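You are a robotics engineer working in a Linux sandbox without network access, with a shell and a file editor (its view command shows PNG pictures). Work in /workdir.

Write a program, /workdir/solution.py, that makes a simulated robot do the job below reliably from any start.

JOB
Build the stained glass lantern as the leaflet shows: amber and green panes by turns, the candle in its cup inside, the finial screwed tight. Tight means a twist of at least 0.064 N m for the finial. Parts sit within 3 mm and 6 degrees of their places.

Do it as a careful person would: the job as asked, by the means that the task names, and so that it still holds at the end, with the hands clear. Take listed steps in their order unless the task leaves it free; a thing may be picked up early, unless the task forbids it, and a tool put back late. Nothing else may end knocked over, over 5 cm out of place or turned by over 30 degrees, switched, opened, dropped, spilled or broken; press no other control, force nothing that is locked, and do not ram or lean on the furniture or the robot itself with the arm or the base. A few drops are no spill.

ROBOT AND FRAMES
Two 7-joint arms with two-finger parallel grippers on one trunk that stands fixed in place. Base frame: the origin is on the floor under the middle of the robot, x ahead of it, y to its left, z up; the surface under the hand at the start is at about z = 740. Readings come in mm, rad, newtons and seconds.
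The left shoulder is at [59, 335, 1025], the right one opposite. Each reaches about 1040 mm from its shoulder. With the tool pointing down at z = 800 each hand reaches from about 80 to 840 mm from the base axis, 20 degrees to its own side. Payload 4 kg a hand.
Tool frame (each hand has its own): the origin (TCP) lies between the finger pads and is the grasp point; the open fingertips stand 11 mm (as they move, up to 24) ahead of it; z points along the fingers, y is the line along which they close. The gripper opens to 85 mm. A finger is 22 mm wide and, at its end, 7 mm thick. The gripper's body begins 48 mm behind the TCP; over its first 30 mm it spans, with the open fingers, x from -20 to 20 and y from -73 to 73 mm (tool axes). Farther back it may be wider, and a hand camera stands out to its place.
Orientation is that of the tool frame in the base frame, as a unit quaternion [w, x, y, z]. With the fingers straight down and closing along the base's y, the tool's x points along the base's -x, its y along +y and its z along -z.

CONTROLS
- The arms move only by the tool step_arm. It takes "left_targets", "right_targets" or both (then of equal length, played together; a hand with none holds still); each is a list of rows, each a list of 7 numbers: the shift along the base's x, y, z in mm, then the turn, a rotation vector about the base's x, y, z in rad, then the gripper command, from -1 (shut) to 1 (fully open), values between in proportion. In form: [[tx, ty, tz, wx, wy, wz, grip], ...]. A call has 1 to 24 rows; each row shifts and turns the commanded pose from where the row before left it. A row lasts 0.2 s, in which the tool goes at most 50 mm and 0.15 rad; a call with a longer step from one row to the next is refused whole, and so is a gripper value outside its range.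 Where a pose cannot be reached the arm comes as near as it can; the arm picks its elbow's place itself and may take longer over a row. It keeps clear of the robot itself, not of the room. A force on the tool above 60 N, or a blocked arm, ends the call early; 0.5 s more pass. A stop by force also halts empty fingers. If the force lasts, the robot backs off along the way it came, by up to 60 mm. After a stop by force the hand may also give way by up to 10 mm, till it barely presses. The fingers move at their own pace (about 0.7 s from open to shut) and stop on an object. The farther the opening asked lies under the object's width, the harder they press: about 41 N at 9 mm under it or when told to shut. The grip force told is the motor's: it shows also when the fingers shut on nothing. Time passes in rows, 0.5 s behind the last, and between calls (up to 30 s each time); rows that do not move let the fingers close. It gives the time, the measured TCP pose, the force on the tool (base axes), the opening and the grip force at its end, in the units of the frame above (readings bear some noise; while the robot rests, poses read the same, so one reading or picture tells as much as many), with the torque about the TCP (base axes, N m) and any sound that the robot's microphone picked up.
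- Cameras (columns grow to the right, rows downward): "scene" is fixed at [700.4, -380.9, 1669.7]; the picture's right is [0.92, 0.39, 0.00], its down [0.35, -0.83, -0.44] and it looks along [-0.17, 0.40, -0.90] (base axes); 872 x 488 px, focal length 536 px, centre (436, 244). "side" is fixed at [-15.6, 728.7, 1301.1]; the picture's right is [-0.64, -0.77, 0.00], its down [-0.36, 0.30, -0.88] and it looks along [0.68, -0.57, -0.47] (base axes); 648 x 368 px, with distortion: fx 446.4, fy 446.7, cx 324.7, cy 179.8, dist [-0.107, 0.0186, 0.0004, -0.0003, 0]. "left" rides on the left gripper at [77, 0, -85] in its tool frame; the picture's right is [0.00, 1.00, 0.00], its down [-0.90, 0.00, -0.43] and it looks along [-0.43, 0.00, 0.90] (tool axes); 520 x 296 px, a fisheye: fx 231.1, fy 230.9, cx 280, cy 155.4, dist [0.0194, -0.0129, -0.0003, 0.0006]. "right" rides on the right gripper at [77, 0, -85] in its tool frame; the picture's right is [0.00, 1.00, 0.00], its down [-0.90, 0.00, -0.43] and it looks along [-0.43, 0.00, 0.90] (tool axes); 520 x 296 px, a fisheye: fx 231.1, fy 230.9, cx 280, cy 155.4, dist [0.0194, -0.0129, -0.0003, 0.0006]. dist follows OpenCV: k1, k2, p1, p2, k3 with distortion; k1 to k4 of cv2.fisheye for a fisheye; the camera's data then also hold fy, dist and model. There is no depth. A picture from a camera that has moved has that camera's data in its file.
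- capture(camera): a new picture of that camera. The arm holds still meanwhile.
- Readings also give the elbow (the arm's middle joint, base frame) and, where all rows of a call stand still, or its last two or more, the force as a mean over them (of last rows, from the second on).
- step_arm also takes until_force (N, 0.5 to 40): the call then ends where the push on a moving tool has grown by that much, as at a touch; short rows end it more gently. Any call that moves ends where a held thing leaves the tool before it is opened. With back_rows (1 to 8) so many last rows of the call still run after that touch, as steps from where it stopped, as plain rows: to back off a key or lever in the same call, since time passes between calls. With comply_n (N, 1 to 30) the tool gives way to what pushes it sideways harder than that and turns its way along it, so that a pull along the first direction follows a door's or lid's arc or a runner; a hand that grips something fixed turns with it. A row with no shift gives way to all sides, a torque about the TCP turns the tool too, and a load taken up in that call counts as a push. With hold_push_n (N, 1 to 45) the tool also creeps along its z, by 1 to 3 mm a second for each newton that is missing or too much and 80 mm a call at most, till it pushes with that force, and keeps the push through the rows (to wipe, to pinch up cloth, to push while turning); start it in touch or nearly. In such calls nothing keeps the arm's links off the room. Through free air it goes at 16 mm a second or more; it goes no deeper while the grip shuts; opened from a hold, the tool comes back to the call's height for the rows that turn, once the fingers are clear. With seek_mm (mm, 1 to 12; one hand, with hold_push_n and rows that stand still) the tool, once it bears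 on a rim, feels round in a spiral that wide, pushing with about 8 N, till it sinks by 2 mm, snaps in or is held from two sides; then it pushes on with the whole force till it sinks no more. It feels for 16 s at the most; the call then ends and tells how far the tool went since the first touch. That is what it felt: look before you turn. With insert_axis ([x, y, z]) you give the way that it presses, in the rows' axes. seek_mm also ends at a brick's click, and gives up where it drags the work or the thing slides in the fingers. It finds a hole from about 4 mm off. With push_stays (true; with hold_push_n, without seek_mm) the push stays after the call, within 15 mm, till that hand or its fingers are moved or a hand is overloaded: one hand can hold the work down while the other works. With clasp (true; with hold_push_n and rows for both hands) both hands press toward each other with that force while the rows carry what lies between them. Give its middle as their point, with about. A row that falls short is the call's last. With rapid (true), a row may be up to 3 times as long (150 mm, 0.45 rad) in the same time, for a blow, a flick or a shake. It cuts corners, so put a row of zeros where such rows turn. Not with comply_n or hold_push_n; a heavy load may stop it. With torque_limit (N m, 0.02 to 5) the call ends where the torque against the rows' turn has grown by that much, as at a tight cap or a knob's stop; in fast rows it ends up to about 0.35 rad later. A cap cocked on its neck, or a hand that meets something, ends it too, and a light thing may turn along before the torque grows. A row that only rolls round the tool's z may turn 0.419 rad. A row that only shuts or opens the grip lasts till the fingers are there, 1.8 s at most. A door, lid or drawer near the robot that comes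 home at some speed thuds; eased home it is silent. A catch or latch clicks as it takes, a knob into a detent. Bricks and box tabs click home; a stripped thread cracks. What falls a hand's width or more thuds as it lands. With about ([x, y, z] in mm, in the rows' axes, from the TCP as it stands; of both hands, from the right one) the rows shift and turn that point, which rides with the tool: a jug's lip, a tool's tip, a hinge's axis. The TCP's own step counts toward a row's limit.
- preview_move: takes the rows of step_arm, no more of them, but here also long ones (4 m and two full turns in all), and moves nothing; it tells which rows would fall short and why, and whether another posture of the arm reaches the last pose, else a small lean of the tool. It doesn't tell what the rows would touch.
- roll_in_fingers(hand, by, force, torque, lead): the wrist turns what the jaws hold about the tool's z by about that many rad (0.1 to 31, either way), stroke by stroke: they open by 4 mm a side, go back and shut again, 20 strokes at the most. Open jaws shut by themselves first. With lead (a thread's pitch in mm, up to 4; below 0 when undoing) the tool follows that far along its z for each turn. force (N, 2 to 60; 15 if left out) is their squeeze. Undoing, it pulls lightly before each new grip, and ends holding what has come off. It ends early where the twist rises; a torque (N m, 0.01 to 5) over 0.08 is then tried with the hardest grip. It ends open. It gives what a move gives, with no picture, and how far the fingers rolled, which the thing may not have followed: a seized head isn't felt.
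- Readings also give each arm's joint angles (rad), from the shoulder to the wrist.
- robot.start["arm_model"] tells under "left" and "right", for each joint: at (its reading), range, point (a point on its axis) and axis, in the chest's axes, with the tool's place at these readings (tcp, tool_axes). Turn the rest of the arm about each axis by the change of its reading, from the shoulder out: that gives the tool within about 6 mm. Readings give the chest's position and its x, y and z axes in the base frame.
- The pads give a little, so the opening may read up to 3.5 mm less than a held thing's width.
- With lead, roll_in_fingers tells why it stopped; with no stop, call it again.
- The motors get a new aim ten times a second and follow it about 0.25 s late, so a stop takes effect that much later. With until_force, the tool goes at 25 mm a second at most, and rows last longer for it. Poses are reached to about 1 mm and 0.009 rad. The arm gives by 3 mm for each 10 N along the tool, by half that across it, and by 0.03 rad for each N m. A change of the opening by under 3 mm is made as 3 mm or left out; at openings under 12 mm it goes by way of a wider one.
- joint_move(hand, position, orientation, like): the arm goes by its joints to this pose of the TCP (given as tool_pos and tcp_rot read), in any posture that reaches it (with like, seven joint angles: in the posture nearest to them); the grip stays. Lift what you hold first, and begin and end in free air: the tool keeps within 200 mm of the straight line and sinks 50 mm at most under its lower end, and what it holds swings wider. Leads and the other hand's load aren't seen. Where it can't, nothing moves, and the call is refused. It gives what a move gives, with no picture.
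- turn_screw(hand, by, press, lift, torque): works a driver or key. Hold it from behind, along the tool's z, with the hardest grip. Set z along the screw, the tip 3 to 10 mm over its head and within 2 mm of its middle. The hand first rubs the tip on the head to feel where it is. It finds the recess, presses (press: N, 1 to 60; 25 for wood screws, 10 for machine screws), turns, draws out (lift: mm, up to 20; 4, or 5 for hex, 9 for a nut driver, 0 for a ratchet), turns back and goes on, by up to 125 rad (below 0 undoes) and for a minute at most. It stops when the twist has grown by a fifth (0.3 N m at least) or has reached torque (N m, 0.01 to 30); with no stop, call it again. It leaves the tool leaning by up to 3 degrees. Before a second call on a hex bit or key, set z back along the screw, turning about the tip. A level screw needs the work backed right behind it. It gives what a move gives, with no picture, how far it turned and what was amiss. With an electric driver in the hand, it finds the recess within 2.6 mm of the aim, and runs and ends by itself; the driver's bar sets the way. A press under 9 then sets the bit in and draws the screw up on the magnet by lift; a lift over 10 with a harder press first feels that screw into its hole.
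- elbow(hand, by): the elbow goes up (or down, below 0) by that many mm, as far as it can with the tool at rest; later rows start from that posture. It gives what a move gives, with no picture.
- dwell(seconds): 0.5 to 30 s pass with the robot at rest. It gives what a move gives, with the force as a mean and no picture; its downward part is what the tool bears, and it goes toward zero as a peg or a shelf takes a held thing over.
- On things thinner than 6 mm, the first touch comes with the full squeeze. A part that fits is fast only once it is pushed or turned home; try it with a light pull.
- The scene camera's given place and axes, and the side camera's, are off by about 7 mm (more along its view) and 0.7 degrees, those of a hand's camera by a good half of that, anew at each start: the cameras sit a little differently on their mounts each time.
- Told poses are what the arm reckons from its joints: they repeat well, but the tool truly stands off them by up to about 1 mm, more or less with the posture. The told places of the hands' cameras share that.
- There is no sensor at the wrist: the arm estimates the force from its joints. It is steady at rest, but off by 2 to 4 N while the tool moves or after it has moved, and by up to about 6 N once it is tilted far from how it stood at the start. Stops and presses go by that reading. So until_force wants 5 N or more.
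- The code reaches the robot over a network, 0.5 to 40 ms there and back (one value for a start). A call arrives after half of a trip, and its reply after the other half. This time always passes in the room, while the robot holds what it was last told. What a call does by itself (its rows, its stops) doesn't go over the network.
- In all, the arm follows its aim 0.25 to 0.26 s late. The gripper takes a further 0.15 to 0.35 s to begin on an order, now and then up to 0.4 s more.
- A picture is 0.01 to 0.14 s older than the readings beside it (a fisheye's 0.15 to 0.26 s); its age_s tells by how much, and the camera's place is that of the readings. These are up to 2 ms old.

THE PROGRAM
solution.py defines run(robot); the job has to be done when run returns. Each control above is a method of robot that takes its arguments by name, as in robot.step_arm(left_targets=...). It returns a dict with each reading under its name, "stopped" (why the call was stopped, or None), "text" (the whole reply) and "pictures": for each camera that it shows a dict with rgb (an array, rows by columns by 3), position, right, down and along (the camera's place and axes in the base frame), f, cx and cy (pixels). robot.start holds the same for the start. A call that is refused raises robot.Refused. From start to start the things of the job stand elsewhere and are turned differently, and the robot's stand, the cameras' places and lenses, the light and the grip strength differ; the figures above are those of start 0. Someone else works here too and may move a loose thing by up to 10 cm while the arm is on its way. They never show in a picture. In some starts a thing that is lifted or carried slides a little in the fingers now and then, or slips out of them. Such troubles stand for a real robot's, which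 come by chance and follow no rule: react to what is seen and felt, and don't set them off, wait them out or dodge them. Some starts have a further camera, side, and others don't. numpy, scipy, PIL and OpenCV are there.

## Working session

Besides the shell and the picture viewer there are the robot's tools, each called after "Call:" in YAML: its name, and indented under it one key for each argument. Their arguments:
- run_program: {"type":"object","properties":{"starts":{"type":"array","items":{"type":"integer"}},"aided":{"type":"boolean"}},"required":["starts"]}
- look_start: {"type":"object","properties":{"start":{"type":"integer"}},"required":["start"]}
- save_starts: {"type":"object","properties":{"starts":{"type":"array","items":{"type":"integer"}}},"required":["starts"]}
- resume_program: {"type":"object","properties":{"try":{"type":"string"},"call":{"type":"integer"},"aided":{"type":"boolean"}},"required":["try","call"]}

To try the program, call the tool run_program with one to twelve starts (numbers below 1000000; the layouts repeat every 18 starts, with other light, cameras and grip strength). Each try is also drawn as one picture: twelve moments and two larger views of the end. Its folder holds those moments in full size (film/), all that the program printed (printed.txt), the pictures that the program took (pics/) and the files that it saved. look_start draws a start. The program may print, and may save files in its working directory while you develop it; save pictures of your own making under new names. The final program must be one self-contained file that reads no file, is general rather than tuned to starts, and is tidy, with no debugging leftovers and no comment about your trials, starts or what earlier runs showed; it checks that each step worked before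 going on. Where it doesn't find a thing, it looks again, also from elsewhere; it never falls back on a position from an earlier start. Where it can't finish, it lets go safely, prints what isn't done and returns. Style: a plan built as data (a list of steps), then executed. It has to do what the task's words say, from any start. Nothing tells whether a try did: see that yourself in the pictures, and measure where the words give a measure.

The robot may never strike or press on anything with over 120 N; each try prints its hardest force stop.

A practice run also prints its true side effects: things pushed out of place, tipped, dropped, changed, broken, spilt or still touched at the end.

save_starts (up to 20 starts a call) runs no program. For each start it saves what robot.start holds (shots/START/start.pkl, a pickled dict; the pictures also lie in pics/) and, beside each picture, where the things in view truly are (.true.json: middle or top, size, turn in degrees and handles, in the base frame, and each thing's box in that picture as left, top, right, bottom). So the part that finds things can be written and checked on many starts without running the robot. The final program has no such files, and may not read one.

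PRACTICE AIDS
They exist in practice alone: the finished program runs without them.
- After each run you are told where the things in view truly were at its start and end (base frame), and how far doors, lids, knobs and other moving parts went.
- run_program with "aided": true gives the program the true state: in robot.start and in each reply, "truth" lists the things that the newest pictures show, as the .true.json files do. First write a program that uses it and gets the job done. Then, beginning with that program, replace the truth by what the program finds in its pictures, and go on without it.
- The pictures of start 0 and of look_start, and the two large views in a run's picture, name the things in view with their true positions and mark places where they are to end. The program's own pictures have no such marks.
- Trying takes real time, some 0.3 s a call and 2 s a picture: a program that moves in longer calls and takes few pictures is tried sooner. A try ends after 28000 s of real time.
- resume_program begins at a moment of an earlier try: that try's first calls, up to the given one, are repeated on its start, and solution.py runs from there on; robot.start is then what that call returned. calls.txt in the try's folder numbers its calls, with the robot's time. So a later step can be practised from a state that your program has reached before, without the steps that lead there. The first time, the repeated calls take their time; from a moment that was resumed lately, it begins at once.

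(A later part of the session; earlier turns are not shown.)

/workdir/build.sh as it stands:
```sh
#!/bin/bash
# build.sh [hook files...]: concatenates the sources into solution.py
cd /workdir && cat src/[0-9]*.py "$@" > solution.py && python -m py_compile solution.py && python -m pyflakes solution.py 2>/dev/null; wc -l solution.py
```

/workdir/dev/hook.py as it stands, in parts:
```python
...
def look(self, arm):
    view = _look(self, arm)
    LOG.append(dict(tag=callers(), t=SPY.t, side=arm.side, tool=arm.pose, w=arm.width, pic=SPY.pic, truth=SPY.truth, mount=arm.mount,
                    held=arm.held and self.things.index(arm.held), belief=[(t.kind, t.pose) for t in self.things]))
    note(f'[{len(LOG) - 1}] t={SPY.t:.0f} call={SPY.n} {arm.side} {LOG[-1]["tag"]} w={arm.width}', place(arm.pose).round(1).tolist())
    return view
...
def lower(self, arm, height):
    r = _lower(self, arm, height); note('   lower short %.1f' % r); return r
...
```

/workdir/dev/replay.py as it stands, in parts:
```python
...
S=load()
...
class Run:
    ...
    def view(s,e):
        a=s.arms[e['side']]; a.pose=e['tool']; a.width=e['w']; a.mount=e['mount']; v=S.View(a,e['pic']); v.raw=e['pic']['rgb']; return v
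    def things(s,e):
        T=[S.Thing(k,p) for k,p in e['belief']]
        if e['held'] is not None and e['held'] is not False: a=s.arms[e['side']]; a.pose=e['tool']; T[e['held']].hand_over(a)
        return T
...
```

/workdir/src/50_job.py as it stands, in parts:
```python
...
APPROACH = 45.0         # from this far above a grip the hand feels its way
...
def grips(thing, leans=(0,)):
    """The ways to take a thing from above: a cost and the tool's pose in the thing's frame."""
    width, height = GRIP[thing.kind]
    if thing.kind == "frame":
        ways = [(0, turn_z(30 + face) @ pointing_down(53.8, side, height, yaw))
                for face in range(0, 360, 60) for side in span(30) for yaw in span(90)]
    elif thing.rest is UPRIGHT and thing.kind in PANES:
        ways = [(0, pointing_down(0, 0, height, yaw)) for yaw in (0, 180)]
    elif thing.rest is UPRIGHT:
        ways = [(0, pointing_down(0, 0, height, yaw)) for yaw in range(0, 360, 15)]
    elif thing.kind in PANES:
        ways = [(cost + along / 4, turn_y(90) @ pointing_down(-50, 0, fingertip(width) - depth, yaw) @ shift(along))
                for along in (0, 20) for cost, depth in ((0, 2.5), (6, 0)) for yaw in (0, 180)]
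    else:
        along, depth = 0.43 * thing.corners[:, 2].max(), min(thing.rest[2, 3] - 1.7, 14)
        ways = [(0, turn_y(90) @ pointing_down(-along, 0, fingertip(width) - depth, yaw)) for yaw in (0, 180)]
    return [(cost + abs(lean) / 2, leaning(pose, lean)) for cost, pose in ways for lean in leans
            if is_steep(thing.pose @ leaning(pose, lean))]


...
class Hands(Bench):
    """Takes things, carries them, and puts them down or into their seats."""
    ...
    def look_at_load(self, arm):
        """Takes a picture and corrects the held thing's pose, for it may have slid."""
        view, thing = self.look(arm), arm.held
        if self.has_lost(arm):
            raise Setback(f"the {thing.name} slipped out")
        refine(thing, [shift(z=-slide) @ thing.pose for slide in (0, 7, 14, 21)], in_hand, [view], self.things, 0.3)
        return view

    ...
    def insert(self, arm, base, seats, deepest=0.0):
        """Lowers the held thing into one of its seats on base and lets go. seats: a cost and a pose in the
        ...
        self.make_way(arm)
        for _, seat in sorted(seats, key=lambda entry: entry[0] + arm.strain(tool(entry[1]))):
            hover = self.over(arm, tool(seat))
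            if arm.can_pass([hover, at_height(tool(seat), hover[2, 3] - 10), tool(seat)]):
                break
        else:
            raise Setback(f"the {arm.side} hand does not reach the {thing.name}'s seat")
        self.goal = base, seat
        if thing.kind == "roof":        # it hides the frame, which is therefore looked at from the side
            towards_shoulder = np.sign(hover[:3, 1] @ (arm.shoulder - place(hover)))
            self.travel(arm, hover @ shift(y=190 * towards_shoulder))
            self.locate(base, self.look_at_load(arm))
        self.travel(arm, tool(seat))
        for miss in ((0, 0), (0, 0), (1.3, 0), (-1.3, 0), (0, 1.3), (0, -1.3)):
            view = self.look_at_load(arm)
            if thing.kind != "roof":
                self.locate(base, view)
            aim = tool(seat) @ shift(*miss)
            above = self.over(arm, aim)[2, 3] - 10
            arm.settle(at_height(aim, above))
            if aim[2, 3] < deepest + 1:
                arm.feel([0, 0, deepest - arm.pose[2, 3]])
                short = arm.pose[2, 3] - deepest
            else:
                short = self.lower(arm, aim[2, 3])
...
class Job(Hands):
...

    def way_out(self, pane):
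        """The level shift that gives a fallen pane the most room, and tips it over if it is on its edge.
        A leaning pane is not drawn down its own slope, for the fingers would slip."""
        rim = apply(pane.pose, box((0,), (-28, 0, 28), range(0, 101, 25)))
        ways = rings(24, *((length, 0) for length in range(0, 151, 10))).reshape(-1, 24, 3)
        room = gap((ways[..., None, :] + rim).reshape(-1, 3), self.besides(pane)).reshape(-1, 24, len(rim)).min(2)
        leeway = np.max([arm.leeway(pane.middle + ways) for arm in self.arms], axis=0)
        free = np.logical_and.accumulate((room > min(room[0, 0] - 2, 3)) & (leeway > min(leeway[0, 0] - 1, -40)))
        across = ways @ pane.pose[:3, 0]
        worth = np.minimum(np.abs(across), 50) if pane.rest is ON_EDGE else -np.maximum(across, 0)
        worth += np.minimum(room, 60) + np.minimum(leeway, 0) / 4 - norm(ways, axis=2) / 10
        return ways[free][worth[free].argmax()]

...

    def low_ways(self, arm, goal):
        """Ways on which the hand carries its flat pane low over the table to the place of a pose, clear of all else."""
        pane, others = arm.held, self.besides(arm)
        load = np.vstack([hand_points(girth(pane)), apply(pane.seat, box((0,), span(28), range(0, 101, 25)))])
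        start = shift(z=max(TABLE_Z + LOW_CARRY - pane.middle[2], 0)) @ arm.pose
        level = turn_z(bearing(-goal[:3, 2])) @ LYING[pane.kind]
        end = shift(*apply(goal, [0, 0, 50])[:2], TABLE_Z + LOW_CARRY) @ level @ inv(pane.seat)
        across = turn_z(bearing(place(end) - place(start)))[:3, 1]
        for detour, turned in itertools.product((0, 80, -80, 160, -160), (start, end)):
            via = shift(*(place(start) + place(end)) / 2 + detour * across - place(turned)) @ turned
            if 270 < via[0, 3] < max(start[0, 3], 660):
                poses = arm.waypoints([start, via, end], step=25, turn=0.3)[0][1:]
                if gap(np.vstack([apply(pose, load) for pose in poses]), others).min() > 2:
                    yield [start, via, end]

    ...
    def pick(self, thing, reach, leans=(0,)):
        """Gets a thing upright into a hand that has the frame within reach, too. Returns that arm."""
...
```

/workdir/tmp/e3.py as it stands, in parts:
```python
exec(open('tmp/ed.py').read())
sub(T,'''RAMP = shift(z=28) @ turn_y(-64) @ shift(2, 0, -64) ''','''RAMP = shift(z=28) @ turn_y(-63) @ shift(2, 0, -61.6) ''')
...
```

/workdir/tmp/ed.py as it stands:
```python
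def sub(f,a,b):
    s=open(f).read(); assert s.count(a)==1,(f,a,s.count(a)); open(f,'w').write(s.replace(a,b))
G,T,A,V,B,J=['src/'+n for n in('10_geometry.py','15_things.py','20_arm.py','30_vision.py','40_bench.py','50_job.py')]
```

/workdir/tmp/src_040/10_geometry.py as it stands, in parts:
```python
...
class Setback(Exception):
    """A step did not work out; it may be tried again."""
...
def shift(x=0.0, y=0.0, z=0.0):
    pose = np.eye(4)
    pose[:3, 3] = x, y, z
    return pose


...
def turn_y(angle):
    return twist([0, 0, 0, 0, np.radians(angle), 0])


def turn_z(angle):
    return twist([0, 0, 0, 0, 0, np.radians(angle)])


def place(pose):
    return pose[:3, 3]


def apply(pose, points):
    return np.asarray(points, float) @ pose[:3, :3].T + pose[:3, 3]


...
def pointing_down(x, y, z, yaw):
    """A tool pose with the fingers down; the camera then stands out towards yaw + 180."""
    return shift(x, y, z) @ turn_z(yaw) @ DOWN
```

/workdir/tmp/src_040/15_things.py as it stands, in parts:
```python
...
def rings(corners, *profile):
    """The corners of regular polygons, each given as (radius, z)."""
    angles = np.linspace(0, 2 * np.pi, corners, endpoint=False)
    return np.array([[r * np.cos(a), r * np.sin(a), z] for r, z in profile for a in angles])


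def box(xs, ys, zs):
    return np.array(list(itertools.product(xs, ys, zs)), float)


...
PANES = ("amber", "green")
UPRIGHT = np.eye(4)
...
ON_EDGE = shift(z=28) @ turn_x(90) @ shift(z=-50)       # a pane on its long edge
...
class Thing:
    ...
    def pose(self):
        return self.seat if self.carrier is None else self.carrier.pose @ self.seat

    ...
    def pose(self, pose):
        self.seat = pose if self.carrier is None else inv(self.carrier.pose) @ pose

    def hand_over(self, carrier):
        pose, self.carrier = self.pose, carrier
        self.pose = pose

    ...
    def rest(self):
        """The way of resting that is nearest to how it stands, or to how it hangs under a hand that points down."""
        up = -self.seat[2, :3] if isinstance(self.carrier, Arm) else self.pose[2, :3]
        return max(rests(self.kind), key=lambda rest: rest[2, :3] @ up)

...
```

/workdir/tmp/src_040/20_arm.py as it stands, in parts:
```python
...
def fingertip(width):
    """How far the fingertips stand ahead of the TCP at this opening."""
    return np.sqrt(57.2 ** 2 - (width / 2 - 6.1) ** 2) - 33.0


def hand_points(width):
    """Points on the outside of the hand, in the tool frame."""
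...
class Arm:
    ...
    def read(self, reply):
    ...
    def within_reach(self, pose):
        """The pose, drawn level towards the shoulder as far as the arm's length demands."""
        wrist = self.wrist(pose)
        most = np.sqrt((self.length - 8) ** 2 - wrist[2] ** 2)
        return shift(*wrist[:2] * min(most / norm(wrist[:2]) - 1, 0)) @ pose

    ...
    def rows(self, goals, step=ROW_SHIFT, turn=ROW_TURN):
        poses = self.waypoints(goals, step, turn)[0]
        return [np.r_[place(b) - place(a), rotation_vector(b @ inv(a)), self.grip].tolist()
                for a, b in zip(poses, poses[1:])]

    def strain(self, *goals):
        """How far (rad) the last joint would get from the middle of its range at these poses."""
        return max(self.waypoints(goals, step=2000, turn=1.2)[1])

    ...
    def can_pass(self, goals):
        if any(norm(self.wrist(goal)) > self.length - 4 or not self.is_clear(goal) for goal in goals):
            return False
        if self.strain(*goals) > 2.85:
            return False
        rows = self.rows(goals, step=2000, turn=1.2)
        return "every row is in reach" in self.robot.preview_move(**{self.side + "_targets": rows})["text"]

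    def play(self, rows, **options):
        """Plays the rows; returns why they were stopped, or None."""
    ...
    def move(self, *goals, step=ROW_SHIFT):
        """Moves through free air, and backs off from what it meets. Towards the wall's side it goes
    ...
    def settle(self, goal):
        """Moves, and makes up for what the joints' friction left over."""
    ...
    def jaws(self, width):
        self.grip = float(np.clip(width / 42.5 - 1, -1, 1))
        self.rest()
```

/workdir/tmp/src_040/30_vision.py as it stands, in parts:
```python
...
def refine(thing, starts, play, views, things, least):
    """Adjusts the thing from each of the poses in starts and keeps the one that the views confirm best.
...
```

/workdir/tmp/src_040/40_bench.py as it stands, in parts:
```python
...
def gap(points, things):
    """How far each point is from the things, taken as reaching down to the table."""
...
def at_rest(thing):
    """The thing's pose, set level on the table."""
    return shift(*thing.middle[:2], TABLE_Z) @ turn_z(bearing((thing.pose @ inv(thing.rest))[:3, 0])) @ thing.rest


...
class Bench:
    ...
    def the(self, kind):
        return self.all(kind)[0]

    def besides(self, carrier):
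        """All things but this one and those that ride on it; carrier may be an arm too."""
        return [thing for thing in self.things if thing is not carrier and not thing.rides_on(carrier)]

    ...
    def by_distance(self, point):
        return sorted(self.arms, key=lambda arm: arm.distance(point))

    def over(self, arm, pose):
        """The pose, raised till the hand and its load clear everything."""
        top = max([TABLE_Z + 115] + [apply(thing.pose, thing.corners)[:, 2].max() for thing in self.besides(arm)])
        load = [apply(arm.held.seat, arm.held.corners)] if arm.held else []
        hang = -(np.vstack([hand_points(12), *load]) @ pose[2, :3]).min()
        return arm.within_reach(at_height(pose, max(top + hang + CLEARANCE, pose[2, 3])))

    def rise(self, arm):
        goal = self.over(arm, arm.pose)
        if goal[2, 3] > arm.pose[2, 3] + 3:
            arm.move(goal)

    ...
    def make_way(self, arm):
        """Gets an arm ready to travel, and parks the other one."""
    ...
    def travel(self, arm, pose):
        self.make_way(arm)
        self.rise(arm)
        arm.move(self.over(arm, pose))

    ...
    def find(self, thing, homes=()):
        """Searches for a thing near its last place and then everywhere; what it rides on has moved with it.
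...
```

View /workdir/tmp/show.png

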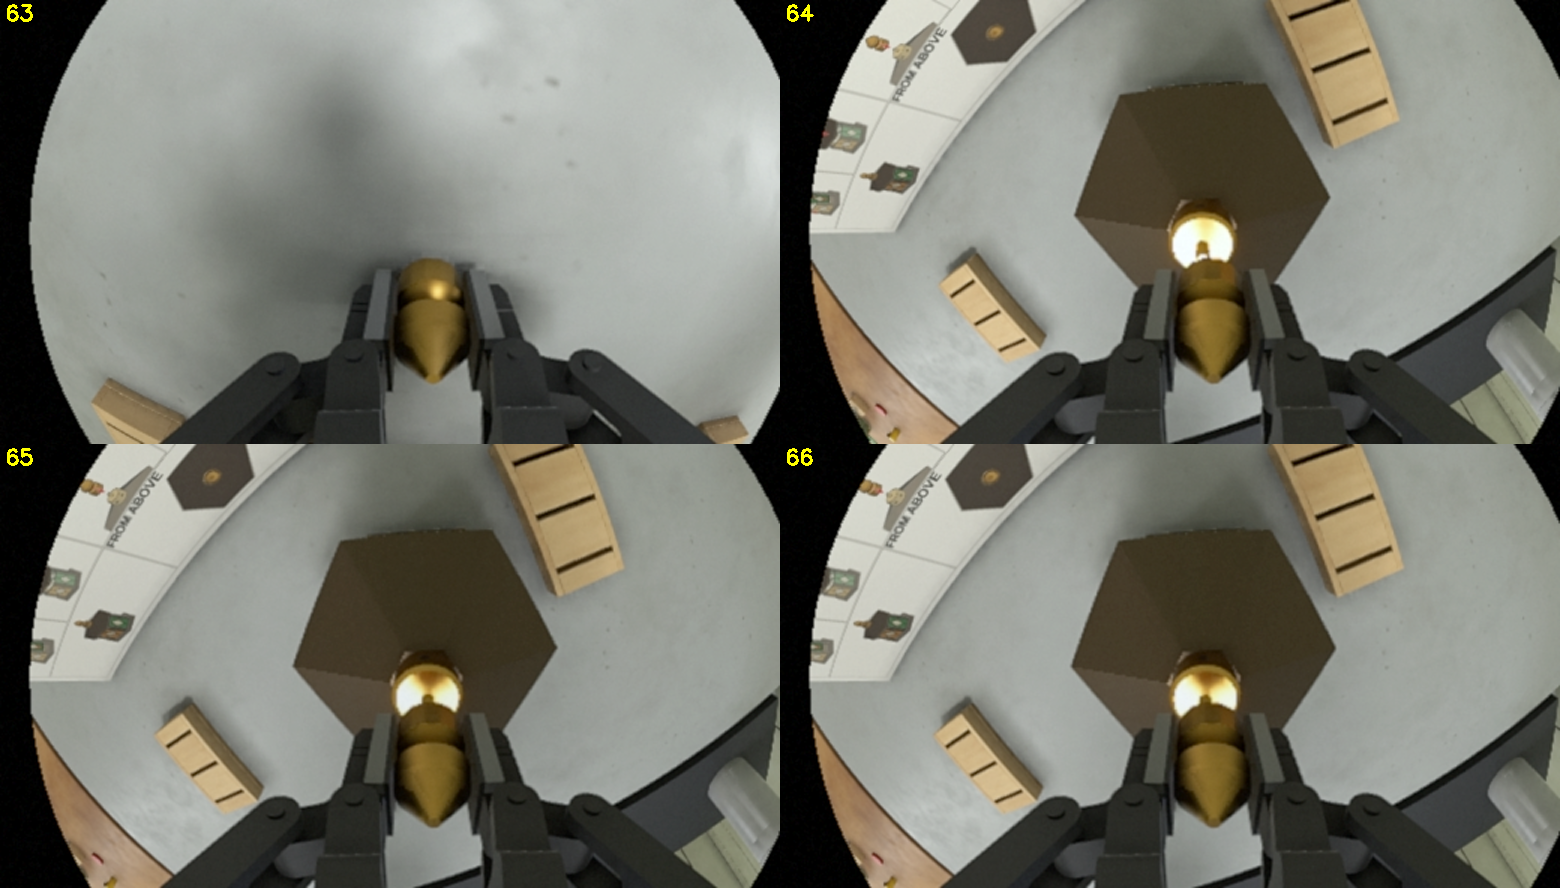

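```bash
cd /workdir; cat > tmp/fin.py <<'E'
import sys; sys.path.insert(0,'dev')
from replay import *
for p in sorted(glob.glob('runs/0[34][0-2]_start*/log.pkl')):
    R=Run(p[:-8])
    for i,e in enumerate(R.L):
        if e['tag'].startswith('grasp<take<pick<screw_finial') and e['w']<27 and e['truth']:
            v=R.view(e); T=R.things(e); f=[t for t in T if t.kind=='finial'][0]; a=v.arm
            a.pose=e['tool']
            tr=[t for t in e['truth'] if t['name']=='finial']
            if not tr: continue
            f.hand_over(a); before=f.pose
            q=S.refine(f,[S.shift(z=-s)@f.pose for s in (0,7,14,21)],S.in_hand,[v],T,0.3)
            mid=S.apply(f.pose,[0,0,tr[0]['size'][2]/2]); mb=S.apply(before,[0,0,tr[0]['size'][2]/2])
            print(p[5:-8],i,'%.2f'%q,(mid-tr[0]['centre'])@a.pose[:3,:3],(mb-tr[0]['centre'])@a.pose[:3,:3])
E
python tmp/fin.py; python - <<'E'
import glob,re,collections
D=collections.defaultdict(list)
for f in sorted(glob.glob('/workdir/runs/0[2-4]*_start*/notes.txt')):
    if int(f.split('/')[3][:3])<27: continue
    step=tag=None
    for l in open(f):
        if l.startswith('== '): step=' '.join(l.split()[1:3]) if 'fit_round' in l else l.split()[1]
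        if l.startswith('['): tag=l.split()[4]
        if 'lower short' in l and 'insert' in tag: D[step].append(float(l.split()[-1]))
for k,v in D.items(): print(k,len(v),sorted(v)[:3],sorted(v)[-16:])
E
grep -A3 "look_at_load<insert<screw_finial" -B6 runs/042_start3000/notes.txt | cut -c1-200
```

```text
030_start1001 69 0.78 [ 0.69 -0.22 -1.58] [0.72 0.13 0.  ]
030_start1007 77 0.62 [ 0.04 -2.22 -0.39] [-0.03 -1.1   0.  ]
030_start1009 62 0.81 [-0.29  0.05 -0.56] [-0.31  0.44  0.  ]
030_start1029 65 0.75 [ 0.2  -0.1  -1.34] [-0.05 -0.44  0.  ]
030_start1040 63 0.87 [-0.77  1.68 -0.63] [-0.83  1.21  0.01]
030_start1052 73 0.74 [ 2.42  0.17 -0.82] [ 2.43  0.08 -0.  ]
030_start1059 74 0.73 [ 0.12 -0.11 -0.58] [0.19 0.08 0.  ]
030_start1065 63 0.74 [ 0.94  0.49 -0.84] [1.06 0.65 0.01]
030_start12 62 0.79 [-0.45 -0.4  -0.29] [-0.3  -0.79 -0.  ]
032_start1049 66 0.74 [-0.21  0.49 -0.84] [-0.12 -0.4   0.  ]
032_start1050 69 0.76 [ 0.69  0.15 -0.43] [0.67 0.11 0.  ]
032_start2000 63 0.82 [-0.04 -0.03 -0.66] [-0.12  0.22 -0.  ]
032_start2001 64 0.75 [ 0.38  0.04 -1.11] [ 0.24 -0.04  0.  ]
032_start2002 69 0.79 [-0.04  0.44 -0.63] [-0.06  0.16  0.  ]
032_start2003 67 0.71 [-0.18 -0.12 -0.64] [-0.13 -0.   -0.  ]
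032_start2004 66 0.78 [-0.72 -0.77 -0.05] [-0.45 -0.36 -0.  ]
032_start2005 65 0.75 [-0.35 -0.38 -0.41] [-0.2  -0.34  0.  ]
032_start2006 69 0.78 [ 0.81  0.31 -1.  ] [ 0.74 -0.09  0.  ]
032_start2007 70 0.77 [-0.13 -0.15 -0.78] [-0.17 -0.11 -0.  ]
042_start3000 62 0.81 [-0.31 -0.05 -1.33] [-0.41 -1.   -0.01]
042_start3001 65 0.76 [-0.66  0.93 -0.8 ] [-0.66  0.47  0.  ]
042_start3002 62 0.76 [ 0.32  0.99 -0.65] [ 0.17  0.09 -0.  ]
042_start3003 69 0.81 [-0.05  0.15 -1.04] [-0.2  -0.09  0.  ]
042_start3004 92 0.76 [-0.38  1.33 -0.76] [-0.5   0.75 -0.  ]
042_start3005 69 0.84 [ 0.21  0.89 -0.15] [0.13 0.26 0.  ]
042_start3006 73 0.74 [-0.62  0.75 -0.93] [-0.68  0.21  0.  ]
042_start3007 63 0.71 [ 0.6  -0.7  -0.75] [0.68 0.17 0.01]
042_start3008 68 0.88 [-0.45 -0.02 -0.01] [-0.22  0.13  0.  ]
fit_round cup 59 [-1.8, -1.6, -1.6] [0.5, 0.5, 0.6, 0.6, 0.7, 0.8, 0.9, 0.9, 0.9, 0.9, 1.0, 1.2, 1.3, 2.2, 2.3, 2.4]
fit_round candle 60 [-0.7, -0.4, -0.3] [1.5, 1.6, 1.6, 1.6, 1.7, 1.7, 1.8, 1.8, 1.8, 1.9, 1.9, 2.1, 2.1, 2.1, 2.5, 4.6]
fit_roof 39 [-1.3, -1.2, -0.9] [0.1, 0.1, 0.1, 0.1, 0.1, 0.2, 0.2, 0.3, 0.3, 0.3, 0.4, 0.6, 0.7, 0.9, 1.1, 3.5]
screw_finial 39 [-2.2, -1.3, -1.1] [0.9, 0.9, 0.9, 1.0, 1.1, 1.1, 1.1, 1.2, 1.2, 1.5, 1.5, 1.6, 2.7, 4.9, 5.2, 5.2]
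put_down 15 [-1.5, -0.8, -0.1] [-1.5, -0.8, -0.1, 0.1, 0.4, 0.9, 1.8, 4.6, 15.5, 15.8, 17.0, 17.5, 17.6, 21.5, 24.0]
fit_pane 42 [-0.9, -0.7, -0.7] [0.3, 0.4, 0.5, 0.5, 0.5, 0.5, 0.7, 0.8, 0.8, 0.8, 1.0, 1.2, 1.7, 3.4, 4.0, 5.3]
[61] t=480 call=396 left grasp<take<pick<screw_finial w=44.9 [368.3, 42.2, 814.7]
   fit finial on_table OK [0.84] moved [-0.5, 0.2, 0.0] err [-0.1, 0.7, -0.0] tilt 0/0.0
[62] t=486 call=402 left grasp<take<pick<screw_finial w=24.0 [368.4, 42.5, 769.2]
   fit finial on_table OK [0.77] moved [0.6, 1.4, 0.0] err [1.3, 0.6, 0.0] tilt 0/0.0
   elbow left 490.3 [216.0, 287.0, 1413.2]
   elbow left 491.5 [199.9, 272.8, 1417.8]
[63] t=495 call=410 left look_at_load<insert<screw_finial w=24.0 [562.9, -6.0, 976.7]
   fit finial in_hand OK [0.55, 0.4, 0.32, 0.12] moved [0.3, -0.0, 3.8] err [-0.7, 0.6, 1.3] tilt 1/0.2
   fit roof on_table OK [0.92] moved [0.5, 0.1, -0.0] err [0.2, -0.1, 0.0] tilt 0/0.0
   lower short 1.1
```

```bash
cd /workdir; cat dev/drop.py; grep -n "finial" runs/042_start3008/notes.txt | sed -n '1,200p' | tail -45 | cut -c1-190
```

```text
# ---- dev: drop experiment
import random
_insert, _take = Hands.insert, Hands.take
MODES = []
def let_fall(job, arm, rows, k):
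    rows = rows[:k + 3]
    for r in rows[k:]: r[6] = 62 / 42.5 - 1
    arm.grip = rows[-1][6]
    arm.play(rows); arm.jaws(44)
    raise Setback('DROP ' + MODES[-1])
def still(arm): return [[0, 0, 3, 0, 0, 0, arm.grip] for _ in range(3)]
def take(job, thing, arms, leans=(0,)):
    if thing.kind in PANES and any(p.carrier is None for p in job.all(*PANES)): thing.gone = 1
    if thing.kind in PANES and not hasattr(thing, 'gone'):
        MODES.append(random.choice(CHOICES))
        if MODES[-1] in ('rise', 'edge', 'askew'):
            thing.gone = 1
            arm = job.grasp(thing, arms, grips(thing, leans))
            arm.move(shift(z=random.uniform(25, 135 if MODES[-1] == 'rise' else 60)) @ arm.pose, step=20)
            side = random.choice((1, -1)) * {'rise': 0, 'edge': random.uniform(25, 50), 'askew': random.uniform(5, 15)}[MODES[-1]]
            arm.move(arm.pose @ shift(y=side), step=20)
            let_fall(job, arm, still(arm), 0)
    return _take(job, thing, arms, leans)
def insert(job, arm, base, seats, deepest=0.0):
    thing = arm.held
    if thing.kind in PANES and base.kind == 'frame' and MODES and not hasattr(thing, 'gone'):
        thing.gone = 1
        job.make_way(arm)
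        to = job.over(arm, base.pose @ seats[0][1] @ inv(thing.seat))
        to = shift(*place(to) - place(arm.pose)) @ arm.pose
        job.goal = base, seats[0][1]
        if MODES[-1] == 'near':
            away = place(arm.pose) - base.middle; away[2] = 0
            spot = base.middle + away / norm(away) * random.uniform(105, 150)
            arm.move(shift(*(spot - place(arm.pose))[:2]) @ arm.pose)
            let_fall(job, arm, still(arm), 0)
        rows = arm.rows([arm.within_reach(to)])
        let_fall(job, arm, rows, random.randrange(0, max(len(rows) - 1, 1)))
    return _insert(job, arm, base, seats, deepest)
Hands.insert, Hands.take = insert, take
PLAN = [p for p in PLAN if p[1] not in (Job.fit_roof, Job.screw_finial)]
CHOICES = ['rise', 'edge', 'edge', 'askew', 'near', 'transit']
17:   fit finial on_table OK [0.36, 0.71, 0.89, 0.88, 0.68, 0.88, 0.15] moved [636.6, -310.9, 752.1] err [0.7, 1.4, 0.1] tilt 89/90.0
151:== screw_finial t 382.9
153:   fit finial on_table OK [0.97] moved [0.2, -0.4, 0.0] err [0.9, 0.9, 0.1] tilt 89/90.0
155:   fit finial on_table OK [0.98] moved [0.2, -0.2, -0.0] err [1.2, 0.7, 0.1] tilt 89/90.0
157:   fit finial on_table OK [0.91] moved [0.8, 0.6, -0.0] err [1.3, 1.2, 0.1] tilt 89/90.0
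159:   fit finial in_hand OK [0.8, 0.82, 0.82, 0.14] moved [0.4, -0.0, -0.0] err [1.1, 0.3, -0.2] tilt 89/90.1
161:[56] t=436 call=379 left grasp<stand_up<pick<screw_finial w=44.0 [367.0, 98.4, 973.8]
162:   fit finial on_table OK [0.93] moved [2.9, -2.6, -0.0] err [0.3, -0.3, 0.1] tilt 87/90.0
163:[57] t=438 call=382 left grasp<stand_up<pick<screw_finial w=44.0 [372.0, 95.4, 812.1]
164:   fit finial on_table OK [0.94] moved [-0.3, -0.4, -0.0] err [0.2, -0.8, 0.1] tilt 87/90.0
165:[58] t=444 call=387 left grasp<stand_up<pick<screw_finial w=24.8 [371.0, 94.0, 765.8]
166:   fit finial on_table OK [0.8] moved [-0.1, 0.1, -0.0] err [-0.6, -1.0, 0.1] tilt 87/90.0
170:== screw_finial t 446.8
172:SETBACK the finial slipped out
175:   fit finial on_table FAIL [0.34] moved [0.0, 0.0, 0.0] err [22.4, 15.0, 11.0] tilt 87/0.0
176:   fit finial on_table FAIL [0.32] moved [0.0, 0.0, 0.0] err [22.4, 15.0, 0.1] tilt 87/90.0
177:   fit finial on_table OK [0.99, 0.87, 0.74, 0.99, 0.87, 0.99] moved [-9.8, 3.8, 12.1] err [-0.2, -0.5, 0.1] tilt 87/90.0
178:== screw_finial t 457.9
181:[61] t=466 call=408 left grasp<stand_up<pick<screw_finial w=46.0 [349.0, 79.2, 973.1]
182:   fit finial on_table OK [0.96] moved [0.0, 0.1, -0.0] err [-0.3, -0.3, 0.1] tilt 87/90.0
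183:[62] t=469 call=411 left grasp<stand_up<pick<screw_finial w=46.0 [349.3, 79.4, 811.9]
184:   fit finial on_table OK [0.91] moved [-0.2, -0.5, -0.0] err [-0.3, -0.9, 0.1] tilt 87/90.0
185:[63] t=475 call=416 left grasp<stand_up<pick<screw_finial w=24.8 [348.8, 77.8, 766.0]
186:   fit finial on_table OK [0.81] moved [-0.1, 0.1, -0.0] err [0.1, -1.1, 0.1] tilt 87/90.0
188:   fit finial in_hand OK [0.72, 0.72, 0.13, 0.27] moved [0.1, -0.2, -0.9] err [-0.0, 0.2, -0.3] tilt 2/0.3
190:[65] t=489 call=428 left stand_up<pick<screw_finial w=44.8 [369.7, 109.6, 790.1]
191:   fit finial on_table OK [0.95] moved [-0.7, -0.8, -0.0] err [0.4, -0.5, -0.0] tilt 0/0.0
193:[66] t=501 call=436 left grasp<take<pick<screw_finial w=44.8 [350.2, 79.2, 970.5]
194:   fit finial on_table OK [0.91] moved [0.3, 0.8, -0.0] err [0.8, 0.3, -0.0] tilt 0/0.0
195:[67] t=504 call=439 left grasp<take<pick<screw_finial w=44.8 [351.0, 79.8, 813.5]
196:   fit finial on_table OK [0.78] moved [-0.5, -0.3, 0.0] err [0.2, 0.0, -0.0] tilt 0/0.0
197:[68] t=510 call=444 left grasp<take<pick<screw_finial w=24.0 [349.9, 80.1, 768.2]
198:   fit finial on_table OK [0.83] moved [0.3, 0.0, -0.0] err [0.4, 0.2, -0.0] tilt 0/0.0
200:[69] t=519 call=451 left look_at_load<insert<screw_finial w=24.0 [562.8, -11.6, 976.0]
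201:   fit finial in_hand OK [0.47, 0.47, 0.31, 0.34] moved [-0.3, -0.2, 0.3] err [0.3, -0.4, 0.0] tilt 0/0.1
204:[70] t=530 call=461 left views_of<confirm<screw_finial w=36.9 [562.3, -11.4, 1011.7]
206:   fit finial in_seat OK [0.78, 0.51, 0.5] moved [-0.0, -0.5, -2.8] err [0.4, -0.5, -2.8] tilt 0/0.0
207:[71] t=539 call=467 right screw_finial w=45.2 [562.7, -12.7, 1012.8]
209:   >> roll_in_fingers 608.3 twist_tight<screw_finial ['fingers rolled: 17.977', 'strokes: 6']
210:   >> roll_in_fingers 679.9 twist_tight<screw_finial ['fingers rolled: 15.708', 'strokes: 6']
211:   >> roll_in_fingers 716.8 twist_tight<screw_finial ['fingers rolled: 3.822', 'strokes: 4', 'stopped: the twist at the wrist rose to the torque asked for']
212:   >> roll_in_fingers 728.5 twist_tight<screw_finial ['fingers rolled: 0.035', 'strokes: 2', 'stopped: the twist at the wrist rose to the torque asked for']
213:[72] t=732 call=480 right views_of<confirm<screw_finial w=46.0 [562.1, -10.8, 1006.1]
215:   fit finial in_seat OK [0.69, 0.49, 0.5] moved [0.4, 0.1, -2.6] err [1.0, 1.0, -2.6] tilt 0/0.1
```

```bash
cd /workdir; cp -r src tmp/src_042; python - <<'E'
exec(open('tmp/ed.py').read())
sub(J,'''        if thing.kind == "roof":        # it hides the frame, which is therefore looked at from the side
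''','''        if thing.kind in ("roof", "finial"):    # from above, the roof hides the frame and the finial blends in
''')
sub(J,'''            view = self.look_at_load(arm)
            if thing.kind != "roof":
''','''            view = self.look(arm) if thing.kind == "finial" else self.look_at_load(arm)
            if thing.kind != "roof":
''')
s=open(J).read()
a=s.index('    def way_out(self, pane):'); b=s.index('    def low_ways(')
s=s[:a]+'''    def way_out(self, thing):
        """The level shift that gives a fallen thing the most room, and tips a pane over that is on its edge.
        It goes neither down a pane's slope nor the way that a round thing rolls, for the fingers would slip."""
        _, half, length = thing.corners.max(0)
        rim = apply(thing.pose, box((0,), (-half, 0, half), np.linspace(0, length, 5)))
        ways = rings(24, *((reach, 0) for reach in range(0, 151, 10))).reshape(-1, 24, 3)
        room = gap((ways[..., None, :] + rim).reshape(-1, 3), self.besides(thing)).reshape(-1, 24, len(rim)).min(2)
        leeway = np.max([arm.leeway(thing.middle + ways) for arm in self.arms], axis=0)
        free = np.logical_and.accumulate((room > min(room[0, 0] - 2, 3)) & (leeway > min(leeway[0, 0] - 1, -40)))
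        worth = np.minimum(room, 60) + np.minimum(leeway, 0) / 4 - norm(ways, axis=2) / 10
        if thing.kind not in PANES:
            worth -= np.abs(ways @ thing.pose[:3, 1])
        elif thing.rest is ON_EDGE:
            worth += np.minimum(np.abs(ways @ thing.pose[:3, 0]), 50)
        else:
            worth -= np.maximum(ways @ thing.pose[:3, 0], 0)
        return ways[free][worth[free].argmax()]

    def draw_out(self, thing):
        """Presses the shut fingers on a fallen thing and draws it into the open, where a pane lies flat."""
        way, others = self.way_out(thing), self.besides(thing)
        arm, options = self.by_distance(thing.middle + way / 2)[0], []
        if thing.kind in PANES:
            spots = box((2,), (28,) if thing.rest is ON_EDGE else (-14, 0, 14), range(14, 87, 18))
        else:
            spots = [(thing.rest[2, 3], 0, 9)]
        for spot, yaw, lean in itertools.product(apply(thing.pose, spots), range(0, 360, 45), (0, -25, 25)):
            tool = pointing_down(*spot, yaw) @ turn_y(lean) @ shift(9 * np.sign(lean), 0, -fingertip(0))
            room = gap(np.vstack([apply(tool, hand_points(0)) + way * part for part in (0, 0.5, 1)]), others).min()
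            if room > -1:
                cost = spot[2] - 2 * min(room, 10) + abs(lean) / 2 - spot @ way / 1000 + arm.strain(tool)
                options.append((cost, len(options), tool))
        self.make_way(arm)
        for _, _, tool in sorted(options):
            if arm.can_pass([self.over(arm, tool), tool, shift(*way) @ tool]):
                break
        else:
            raise Setback(f"no hand can get at the {thing.name}")
        self.travel(arm, tool)
        arm.jaws(0)
        arm.settle(shift(z=APPROACH) @ tool)
        self.lower(arm, tool[2, 3])
        arm.play(arm.rows([shift(*way) @ arm.pose], step=6), hold_push_n=8, insert_axis=[0, 0, -1])
        self.rise(arm)
        arm.jaws(85)
        thing.pose, thing.awkward = shift(*way) @ at_rest(thing), False
        self.find(thing)

'''+s[b:]
open(J,'w').write(s)
sub(J,'''            if thing.rest is UPRIGHT:
                return
            for _ in range(3):
''','''            if thing.rest is UPRIGHT:
                return
            if thing.awkward and not arm:
                self.draw_out(thing)
            for _ in range(3):
''')
E
cat > dev/dropf.py <<'E'

# ---- dev: finial drop experiment
import random
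_insert = Hands.insert
LEFT = [0]
def insert(job, arm, base, seats, deepest=0.0):
    thing = arm.held
    if thing.kind == 'finial' and LEFT[0]:
        LEFT[0] = 0
        job.make_way(arm)
        to = job.over(arm, base.pose @ seats[0][1] @ inv(thing.seat))
        off = apply(turn_z(random.uniform(60, 300)), [random.uniform(25, 105), 0, 0])
        job.goal = base, seats[0][1]
        arm.move(arm.within_reach(shift(*place(to) + off - place(arm.pose)) @ arm.pose))
        arm.jaws(40); arm.jaws(12)
        raise Setback('DROP %s' % off.round())
    if thing.kind == 'finial' and LEFT[1:]:
        return
    return _insert(job, arm, base, seats, deepest)
Hands.insert = insert
def arm_drop(job): LEFT[:] = [1]
def drop_and_pick(job):
    finial, roof = job.the('finial'), job.the('roof')
    arm = job.pick(finial, reach=650)
    if LEFT[0]: job.insert(arm, roof, [(0, shift(z=70))])
PLAN = PLAN[:-2] + [('arm', arm_drop, ()), ('drop', drop_and_pick, ())] * 3 + PLAN[-2:]
E
./build.sh dev/hook.py dev/dropf.py; awk 'length>120{print FILENAME": "FNR}' src/*.py
```

```text
1759 solution.py
```

Call:
run_program:
  starts: [3007,3009,3010,3011,3012,3013]
  aided: true

```text
start 3007: the program ran to its end; ended at 1098 s after 756 calls; force stops 0; side effects: ln finial was dropped, not set down; picture: runs/043_start3007/film.png
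truly, at the start (base frame, mm): lantern frame middle [596.0, 2.0, 797.0], turned -167.0 degrees; candle cup middle [533.0, 147.0, 752.0], turned -143.0 degrees; lantern candle middle [443.0, 6.0, 761.0], turned 25.0 degrees; amber pane middle [502.0, 310.0, 798.0], turned -93.0 degrees; amber pane middle [550.0, 308.0, 798.0], turned -93.0 degrees; amber pane middle [598.0, 305.0, 798.0], turned -93.0 degrees; green pane middle [540.0, -159.0, 798.0], turned -95.0 degrees; green pane middle [588.0, -163.0, 798.0], turned -95.0 degrees; green pane middle [636.0, -167.0, 798.0], turned -95.0 degrees; lantern roof middle [693.0, 503.0, 778.0], turned 164.0 degrees; finial middle [450.0, -264.0, 752.0], turned 112.0 degrees; pane rack middle [586.0, -163.0, 754.0], turned -95.0 degrees; pane rack middle [548.0, 308.0, 754.0], turned -93.0 degrees; lantern leaflet middle [828.0, 173.0, 873.0], turned -85.0 degrees
truly, at the end (base frame, mm): lantern frame middle [562.0, -10.0, 797.0], turned -176.0 degrees; candle cup middle [562.0, -10.0, 786.0], turned -45.0 degrees; lantern candle middle [562.0, -10.0, 799.0], turned 136.0 degrees; amber pane middle [608.0, 22.0, 804.0], turned 124.0 degrees; amber pane middle [512.0, 15.0, 804.0], turned -116.0 degrees; amber pane middle [565.0, -65.0, 804.0], turned 3.0 degrees; green pane middle [559.0, 46.0, 804.0], turned 4.0 degrees; green pane middle [515.0, -40.0, 804.0], turned -56.0 degrees; green pane middle [612.0, -35.0, 804.0], turned 64.0 degrees; lantern roof middle [561.0, -9.0, 885.0], turned 4.0 degrees; finial middle [561.0, -9.0, 934.0], turned 86.0 degrees; pane rack middle [548.0, 308.0, 754.0], turned -93.0 degrees; pane rack middle [586.0, -163.0, 754.0], turned -95.0 degrees
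[48] fit_roof | the roof was not seen where it was expected
[66] drop_and_pick | DROP [  3. -31.   0.]
[81] drop_and_pick | DROP [-84. -18.   0.]
[87] drop_and_pick | DROP [-36. -11.   0.]
[100] drop_and_pick | something slipped out of the right hand
The lantern is built.

start 3009: the program ran to its end; ended at 1094 s after 778 calls; force stops 0; side effects: ln finial was dropped, not set down; picture: runs/043_start3009/film.png
truly, at the start (base frame, mm): lantern frame middle [669.0, 61.0, 797.0], turned 148.0 degrees; candle cup middle [424.0, 29.0, 752.0], turned -128.0 degrees; lantern candle middle [511.0, -150.0, 761.0], turned 168.0 degrees; amber pane middle [512.0, 246.0, 798.0], turned -63.0 degrees; amber pane middle [555.0, 269.0, 798.0], turned -63.0 degrees; amber pane middle [597.0, 291.0, 798.0], turned -63.0 degrees; green pane middle [644.0, -232.0, 798.0], turned -113.0 degrees; green pane middle [688.0, -251.0, 798.0], turned -113.0 degrees; green pane middle [732.0, -270.0, 798.0], turned -113.0 degrees; lantern roof middle [625.0, 485.0, 778.0], turned -19.0 degrees; finial middle [596.0, -449.0, 752.0], turned 150.0 degrees; pane rack middle [553.0, 268.0, 754.0], turned -63.0 degrees; lantern leaflet middle [909.0, -12.0, 873.0], turned -84.0 degrees; pane rack middle [687.0, -251.0, 754.0], turned -113.0 degrees
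truly, at the end (base frame, mm): lantern frame middle [566.0, -7.0, 797.0], turned 137.0 degrees; candle cup middle [565.0, -7.0, 786.0], turned -4.0 degrees; lantern candle middle [564.0, -7.0, 799.0], turned -70.0 degrees; amber pane middle [604.0, 34.0, 804.0], turned -42.0 degrees; amber pane middle [511.0, 5.0, 804.0], turned 77.0 degrees; amber pane middle [583.0, -60.0, 804.0], turned -163.0 degrees; green pane middle [549.0, 47.0, 804.0], turned 18.0 degrees; green pane middle [528.0, -48.0, 804.0], turned -43.0 degrees; green pane middle [620.0, -19.0, 804.0], turned -102.0 degrees; lantern roof middle [565.0, -7.0, 885.0], turned -162.0 degrees; finial middle [565.0, -7.0, 934.0], turned -123.0 degrees; pane rack middle [553.0, 268.0, 754.0], turned -63.0 degrees; pane rack middle [687.0, -251.0, 754.0], turned -113.0 degrees
[10] fit_round cup 34.0 | the cup was not seen where it was expected
[65] drop_and_pick | DROP [-74.  22.   0.]
[79] drop_and_pick | DROP [ 13. -49.   0.]
[101] drop_and_pick | DROP [-65.  -1.   0.]
The lantern is built.

start 3010: the program ran to its end; ended at 659 s after 555 calls; force stops 0; side effects: none; picture: runs/043_start3010/film.png
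truly, at the start (base frame, mm): lantern frame middle [604.0, 61.0, 797.0], turned 105.0 degrees; candle cup middle [420.0, 265.0, 752.0], turned -128.0 degrees; lantern candle middle [416.0, 123.0, 761.0], turned -51.0 degrees; amber pane middle [608.0, 382.0, 798.0], turned -116.0 degrees; amber pane middle [651.0, 361.0, 798.0], turned -116.0 degrees; amber pane middle [694.0, 340.0, 798.0], turned -116.0 degrees; green pane middle [477.0, -117.0, 798.0], turned -77.0 degrees; green pane middle [524.0, -106.0, 798.0], turned -77.0 degrees; green pane middle [570.0, -95.0, 798.0], turned -77.0 degrees; lantern roof middle [629.0, 555.0, 778.0], turned -79.0 degrees; finial middle [341.0, -203.0, 752.0], turned 147.0 degrees; pane rack middle [522.0, -107.0, 754.0], turned -77.0 degrees; pane rack middle [650.0, 362.0, 754.0], turned -116.0 degrees; lantern leaflet middle [868.0, 98.0, 873.0], turned -95.0 degrees
truly, at the end (base frame, mm): lantern frame middle [533.0, 51.0, 797.0], turned 107.0 degrees; candle cup middle [533.0, 50.0, 786.0], turned 22.0 degrees; lantern candle middle [533.0, 50.0, 799.0], turned 92.0 degrees; amber pane middle [546.0, 106.0, 804.0], turned -13.0 degrees; amber pane middle [480.0, 34.0, 804.0], turned 107.0 degrees; amber pane middle [574.0, 12.0, 804.0], turned -133.0 degrees; green pane middle [492.0, 88.0, 804.0], turned -133.0 degrees; green pane middle [521.0, -4.0, 804.0], turned -13.0 degrees; green pane middle [586.0, 67.0, 804.0], turned -73.0 degrees; lantern roof middle [533.0, 50.0, 885.0], turned 107.0 degrees; finial middle [563.0, 133.0, 763.0], turned -8.0 degrees; pane rack middle [650.0, 364.0, 754.0], turned -119.0 degrees; pane rack middle [522.0, -107.0, 754.0], turned -77.0 degrees
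[62] drop_and_pick | DROP [20. 64.  0.]
[84] drop_and_pick | DROP [30. 84.  0.]
[85] drop_and_pick | no hand can get at the finial
[85] drop_and_pick | no hand can get at the finial
[85] drop_and_pick | no hand can get at the finial
[85] drop_and_pick | no hand can get at the finial
[85] drop_and_pick | no hand can get at the finial
[85] drop_and_pick | no hand can get at the finial
[85] drop_and_pick | no hand can get at the finial
[85] drop_and_pick | no hand can get at the finial
[85] drop_and_pick | no hand can get at the finial
[85] drop_and_pick | no hand can get at the finial
[85] drop_and_pick | no hand can get at the finial
Not done: drop; arm; drop; screw the finial tight; take the hands away

start 3011: the program ran to its end; ended at 1718 s after 1250 calls; force stops 0; side effects: ln finial is still touched; picture: runs/043_start3011/film.png
truly, at the start (base frame, mm): lantern frame middle [411.0, 4.0, 797.0], turned -166.0 degrees; candle cup middle [464.0, 163.0, 752.0], turned 86.0 degrees; lantern candle middle [572.0, -86.0, 761.0], turned -128.0 degrees; amber pane middle [567.0, 163.0, 798.0], turned -129.0 degrees; amber pane middle [604.0, 133.0, 798.0], turned -129.0 degrees; amber pane middle [641.0, 103.0, 798.0], turned -129.0 degrees; green pane middle [579.0, -225.0, 798.0], turned -105.0 degrees; green pane middle [625.0, -237.0, 798.0], turned -105.0 degrees; green pane middle [672.0, -250.0, 798.0], turned -105.0 degrees; lantern roof middle [537.0, 416.0, 778.0], turned -158.0 degrees; finial middle [567.0, -397.0, 752.0], turned -1.0 degrees; pane rack middle [624.0, -237.0, 754.0], turned -105.0 degrees; pane rack middle [603.0, 134.0, 754.0], turned -129.0 degrees
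truly, at the end (base frame, mm): lantern frame middle [411.0, 4.0, 797.0], turned -166.0 degrees; candle cup middle [412.0, 4.0, 786.0], turned -156.0 degrees; lantern candle middle [412.0, 4.0, 799.0], turned 115.0 degrees; amber pane middle [451.0, 43.0, 804.0], turned -46.0 degrees; amber pane middle [358.0, 20.0, 804.0], turned 74.0 degrees; amber pane middle [424.0, -50.0, 804.0], turned -166.0 degrees; green pane middle [398.0, 59.0, 804.0], turned 14.0 degrees; green pane middle [371.0, -35.0, 804.0], turned -46.0 degrees; green pane middle [465.0, -12.0, 804.0], turned -106.0 degrees; lantern roof middle [411.0, 4.0, 885.0], turned 74.0 degrees; finial middle [111.0, 138.0, 752.0], turned 56.0 degrees; pane rack middle [624.0, -237.0, 754.0], turned -105.0 degrees
[66] drop_and_pick | DROP [-58.  22.   0.]
[83] recover | the finial is not found
[101] drop_and_pick | the finial is not found
[119] drop_and_pick | the finial is not found
[137] drop_and_pick | the finial is not found
[155] drop_and_pick | the finial is not found
[173] drop_and_pick | the finial is not found
[191] drop_and_pick | the finial is not found
[209] drop_and_pick | the finial is not found
[227] drop_and_pick | the finial is not found
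[245] drop_and_pick | the finial is not found
[263] drop_and_pick | the finial is not found
[281] drop_and_pick | the finial is not found
Not done: drop; arm; drop; arm; drop; screw the finial tight; take the hands away

start 3012: the program ran to its end; ended at 1257 s after 947 calls; force stops 0; side effects: ln finial was dropped, not set down; picture: runs/043_start3012/film.png
truly, at the start (base frame, mm): lantern frame middle [628.0, 48.0, 797.0], turned -71.0 degrees; candle cup middle [445.0, 167.0, 752.0], turned 46.0 degrees; lantern candle middle [431.0, 0.0, 761.0], turned -62.0 degrees; amber pane middle [579.0, 219.0, 798.0], turned -76.0 degrees; amber pane middle [626.0, 231.0, 798.0], turned -76.0 degrees; amber pane middle [672.0, 243.0, 798.0], turned -76.0 degrees; green pane middle [605.0, -201.0, 798.0], turned -96.0 degrees; green pane middle [653.0, -206.0, 798.0], turned -96.0 degrees; green pane middle [701.0, -211.0, 798.0], turned -96.0 degrees; lantern roof middle [625.0, 384.0, 778.0], turned -88.0 degrees; finial middle [383.0, -220.0, 752.0], turned 38.0 degrees; pane rack middle [624.0, 231.0, 754.0], turned -76.0 degrees; pane rack middle [651.0, -206.0, 754.0], turned -96.0 degrees
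truly, at the end (base frame, mm): lantern frame middle [561.0, 13.0, 797.0], turned -56.0 degrees; candle cup middle [562.0, 14.0, 786.0], turned -160.0 degrees; lantern candle middle [561.0, 14.0, 799.0], turned 99.0 degrees; amber pane middle [608.0, 44.0, 804.0], turned -56.0 degrees; amber pane middle [511.0, 38.0, 804.0], turned 64.0 degrees; amber pane middle [564.0, -42.0, 804.0], turned 4.0 degrees; green pane middle [557.0, 69.0, 804.0], turned 4.0 degrees; green pane middle [515.0, -17.0, 804.0], turned -56.0 degrees; green pane middle [611.0, -12.0, 804.0], turned 64.0 degrees; lantern roof middle [561.0, 14.0, 885.0], turned 126.0 degrees; finial middle [561.0, 14.0, 934.0], turned -41.0 degrees; pane rack middle [651.0, -205.0, 754.0], turned -96.0 degrees; pane rack middle [620.0, 240.0, 754.0], turned -84.0 degrees
[7] survey | no cup is seen
[46] fit_pane green 1 | something slipped out of the right hand
[68] drop_and_pick | something slipped out of the right hand
[81] drop_and_pick | DROP [-10. -28.   0.]
[94] drop_and_pick | something slipped out of the right hand
[111] drop_and_pick | DROP [16. 37.  0.]
[124] drop_and_pick | DROP [27. 99.  0.]
The lantern is built.

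start 3013: the program ran to its end; ended at 551 s after 464 calls; force stops 0; side effects: none; picture: runs/043_start3013/film.png
truly, at the start (base frame, mm): lantern frame middle [692.0, 116.0, 797.0], turned 109.0 degrees; candle cup middle [527.0, 135.0, 752.0], turned -14.0 degrees; lantern candle middle [463.0, 159.0, 761.0], turned -173.0 degrees; amber pane middle [556.0, 345.0, 798.0], turned -69.0 degrees; amber pane middle [601.0, 362.0, 798.0], turned -69.0 degrees; amber pane middle [646.0, 379.0, 798.0], turned -69.0 degrees; green pane middle [495.0, -115.0, 798.0], turned -92.0 degrees; green pane middle [543.0, -117.0, 798.0], turned -92.0 degrees; green pane middle [591.0, -119.0, 798.0], turned -92.0 degrees; lantern roof middle [594.0, 573.0, 778.0], turned 150.0 degrees; finial middle [663.0, -76.0, 752.0], turned -47.0 degrees; pane rack middle [541.0, -117.0, 754.0], turned -92.0 degrees; pane rack middle [599.0, 361.0, 754.0], turned -69.0 degrees
truly, at the end (base frame, mm): lantern frame middle [545.0, 23.0, 797.0], turned 106.0 degrees; candle cup middle [545.0, 23.0, 786.0], turned 138.0 degrees; lantern candle middle [545.0, 24.0, 799.0], turned -34.0 degrees; amber pane middle [558.0, 77.0, 804.0], turned -14.0 degrees; amber pane middle [491.0, 8.0, 804.0], turned -74.0 degrees; amber pane middle [585.0, -16.0, 804.0], turned 46.0 degrees; green pane middle [505.0, 62.0, 804.0], turned 46.0 degrees; green pane middle [532.0, -31.0, 804.0], turned -14.0 degrees; green pane middle [599.0, 39.0, 804.0], turned -74.0 degrees; lantern roof middle [545.0, 22.0, 885.0], turned -14.0 degrees; finial middle [486.0, 133.0, 763.0], turned 79.0 degrees; pane rack middle [599.0, 361.0, 754.0], turned -69.0 degrees; pane rack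 middle [541.0, -117.0, 754.0], turned -92.0 degrees
[20] fetch_frame | something slipped out of the left hand
[70] drop_and_pick | the finial was not seen where it was expected
[70] drop_and_pick | no hand can get at the finial
[70] drop_and_pick | no hand can get at the finial
[70] drop_and_pick | no hand can get at the finial
[70] drop_and_pick | no hand can get at the finial
[70] drop_and_pick | no hand can get at the finial
[70] drop_and_pick | no hand can get at the finial
[70] drop_and_pick | no hand can get at the finial
[70] drop_and_pick | no hand can get at the finial
[70] drop_and_pick | no hand can get at the finial
[70] drop_and_pick | no hand can get at the finial
[70] drop_and_pick | no hand can get at the finial
Not done: drop; arm; drop; arm; drop; screw the finial tight; take the hands away
```

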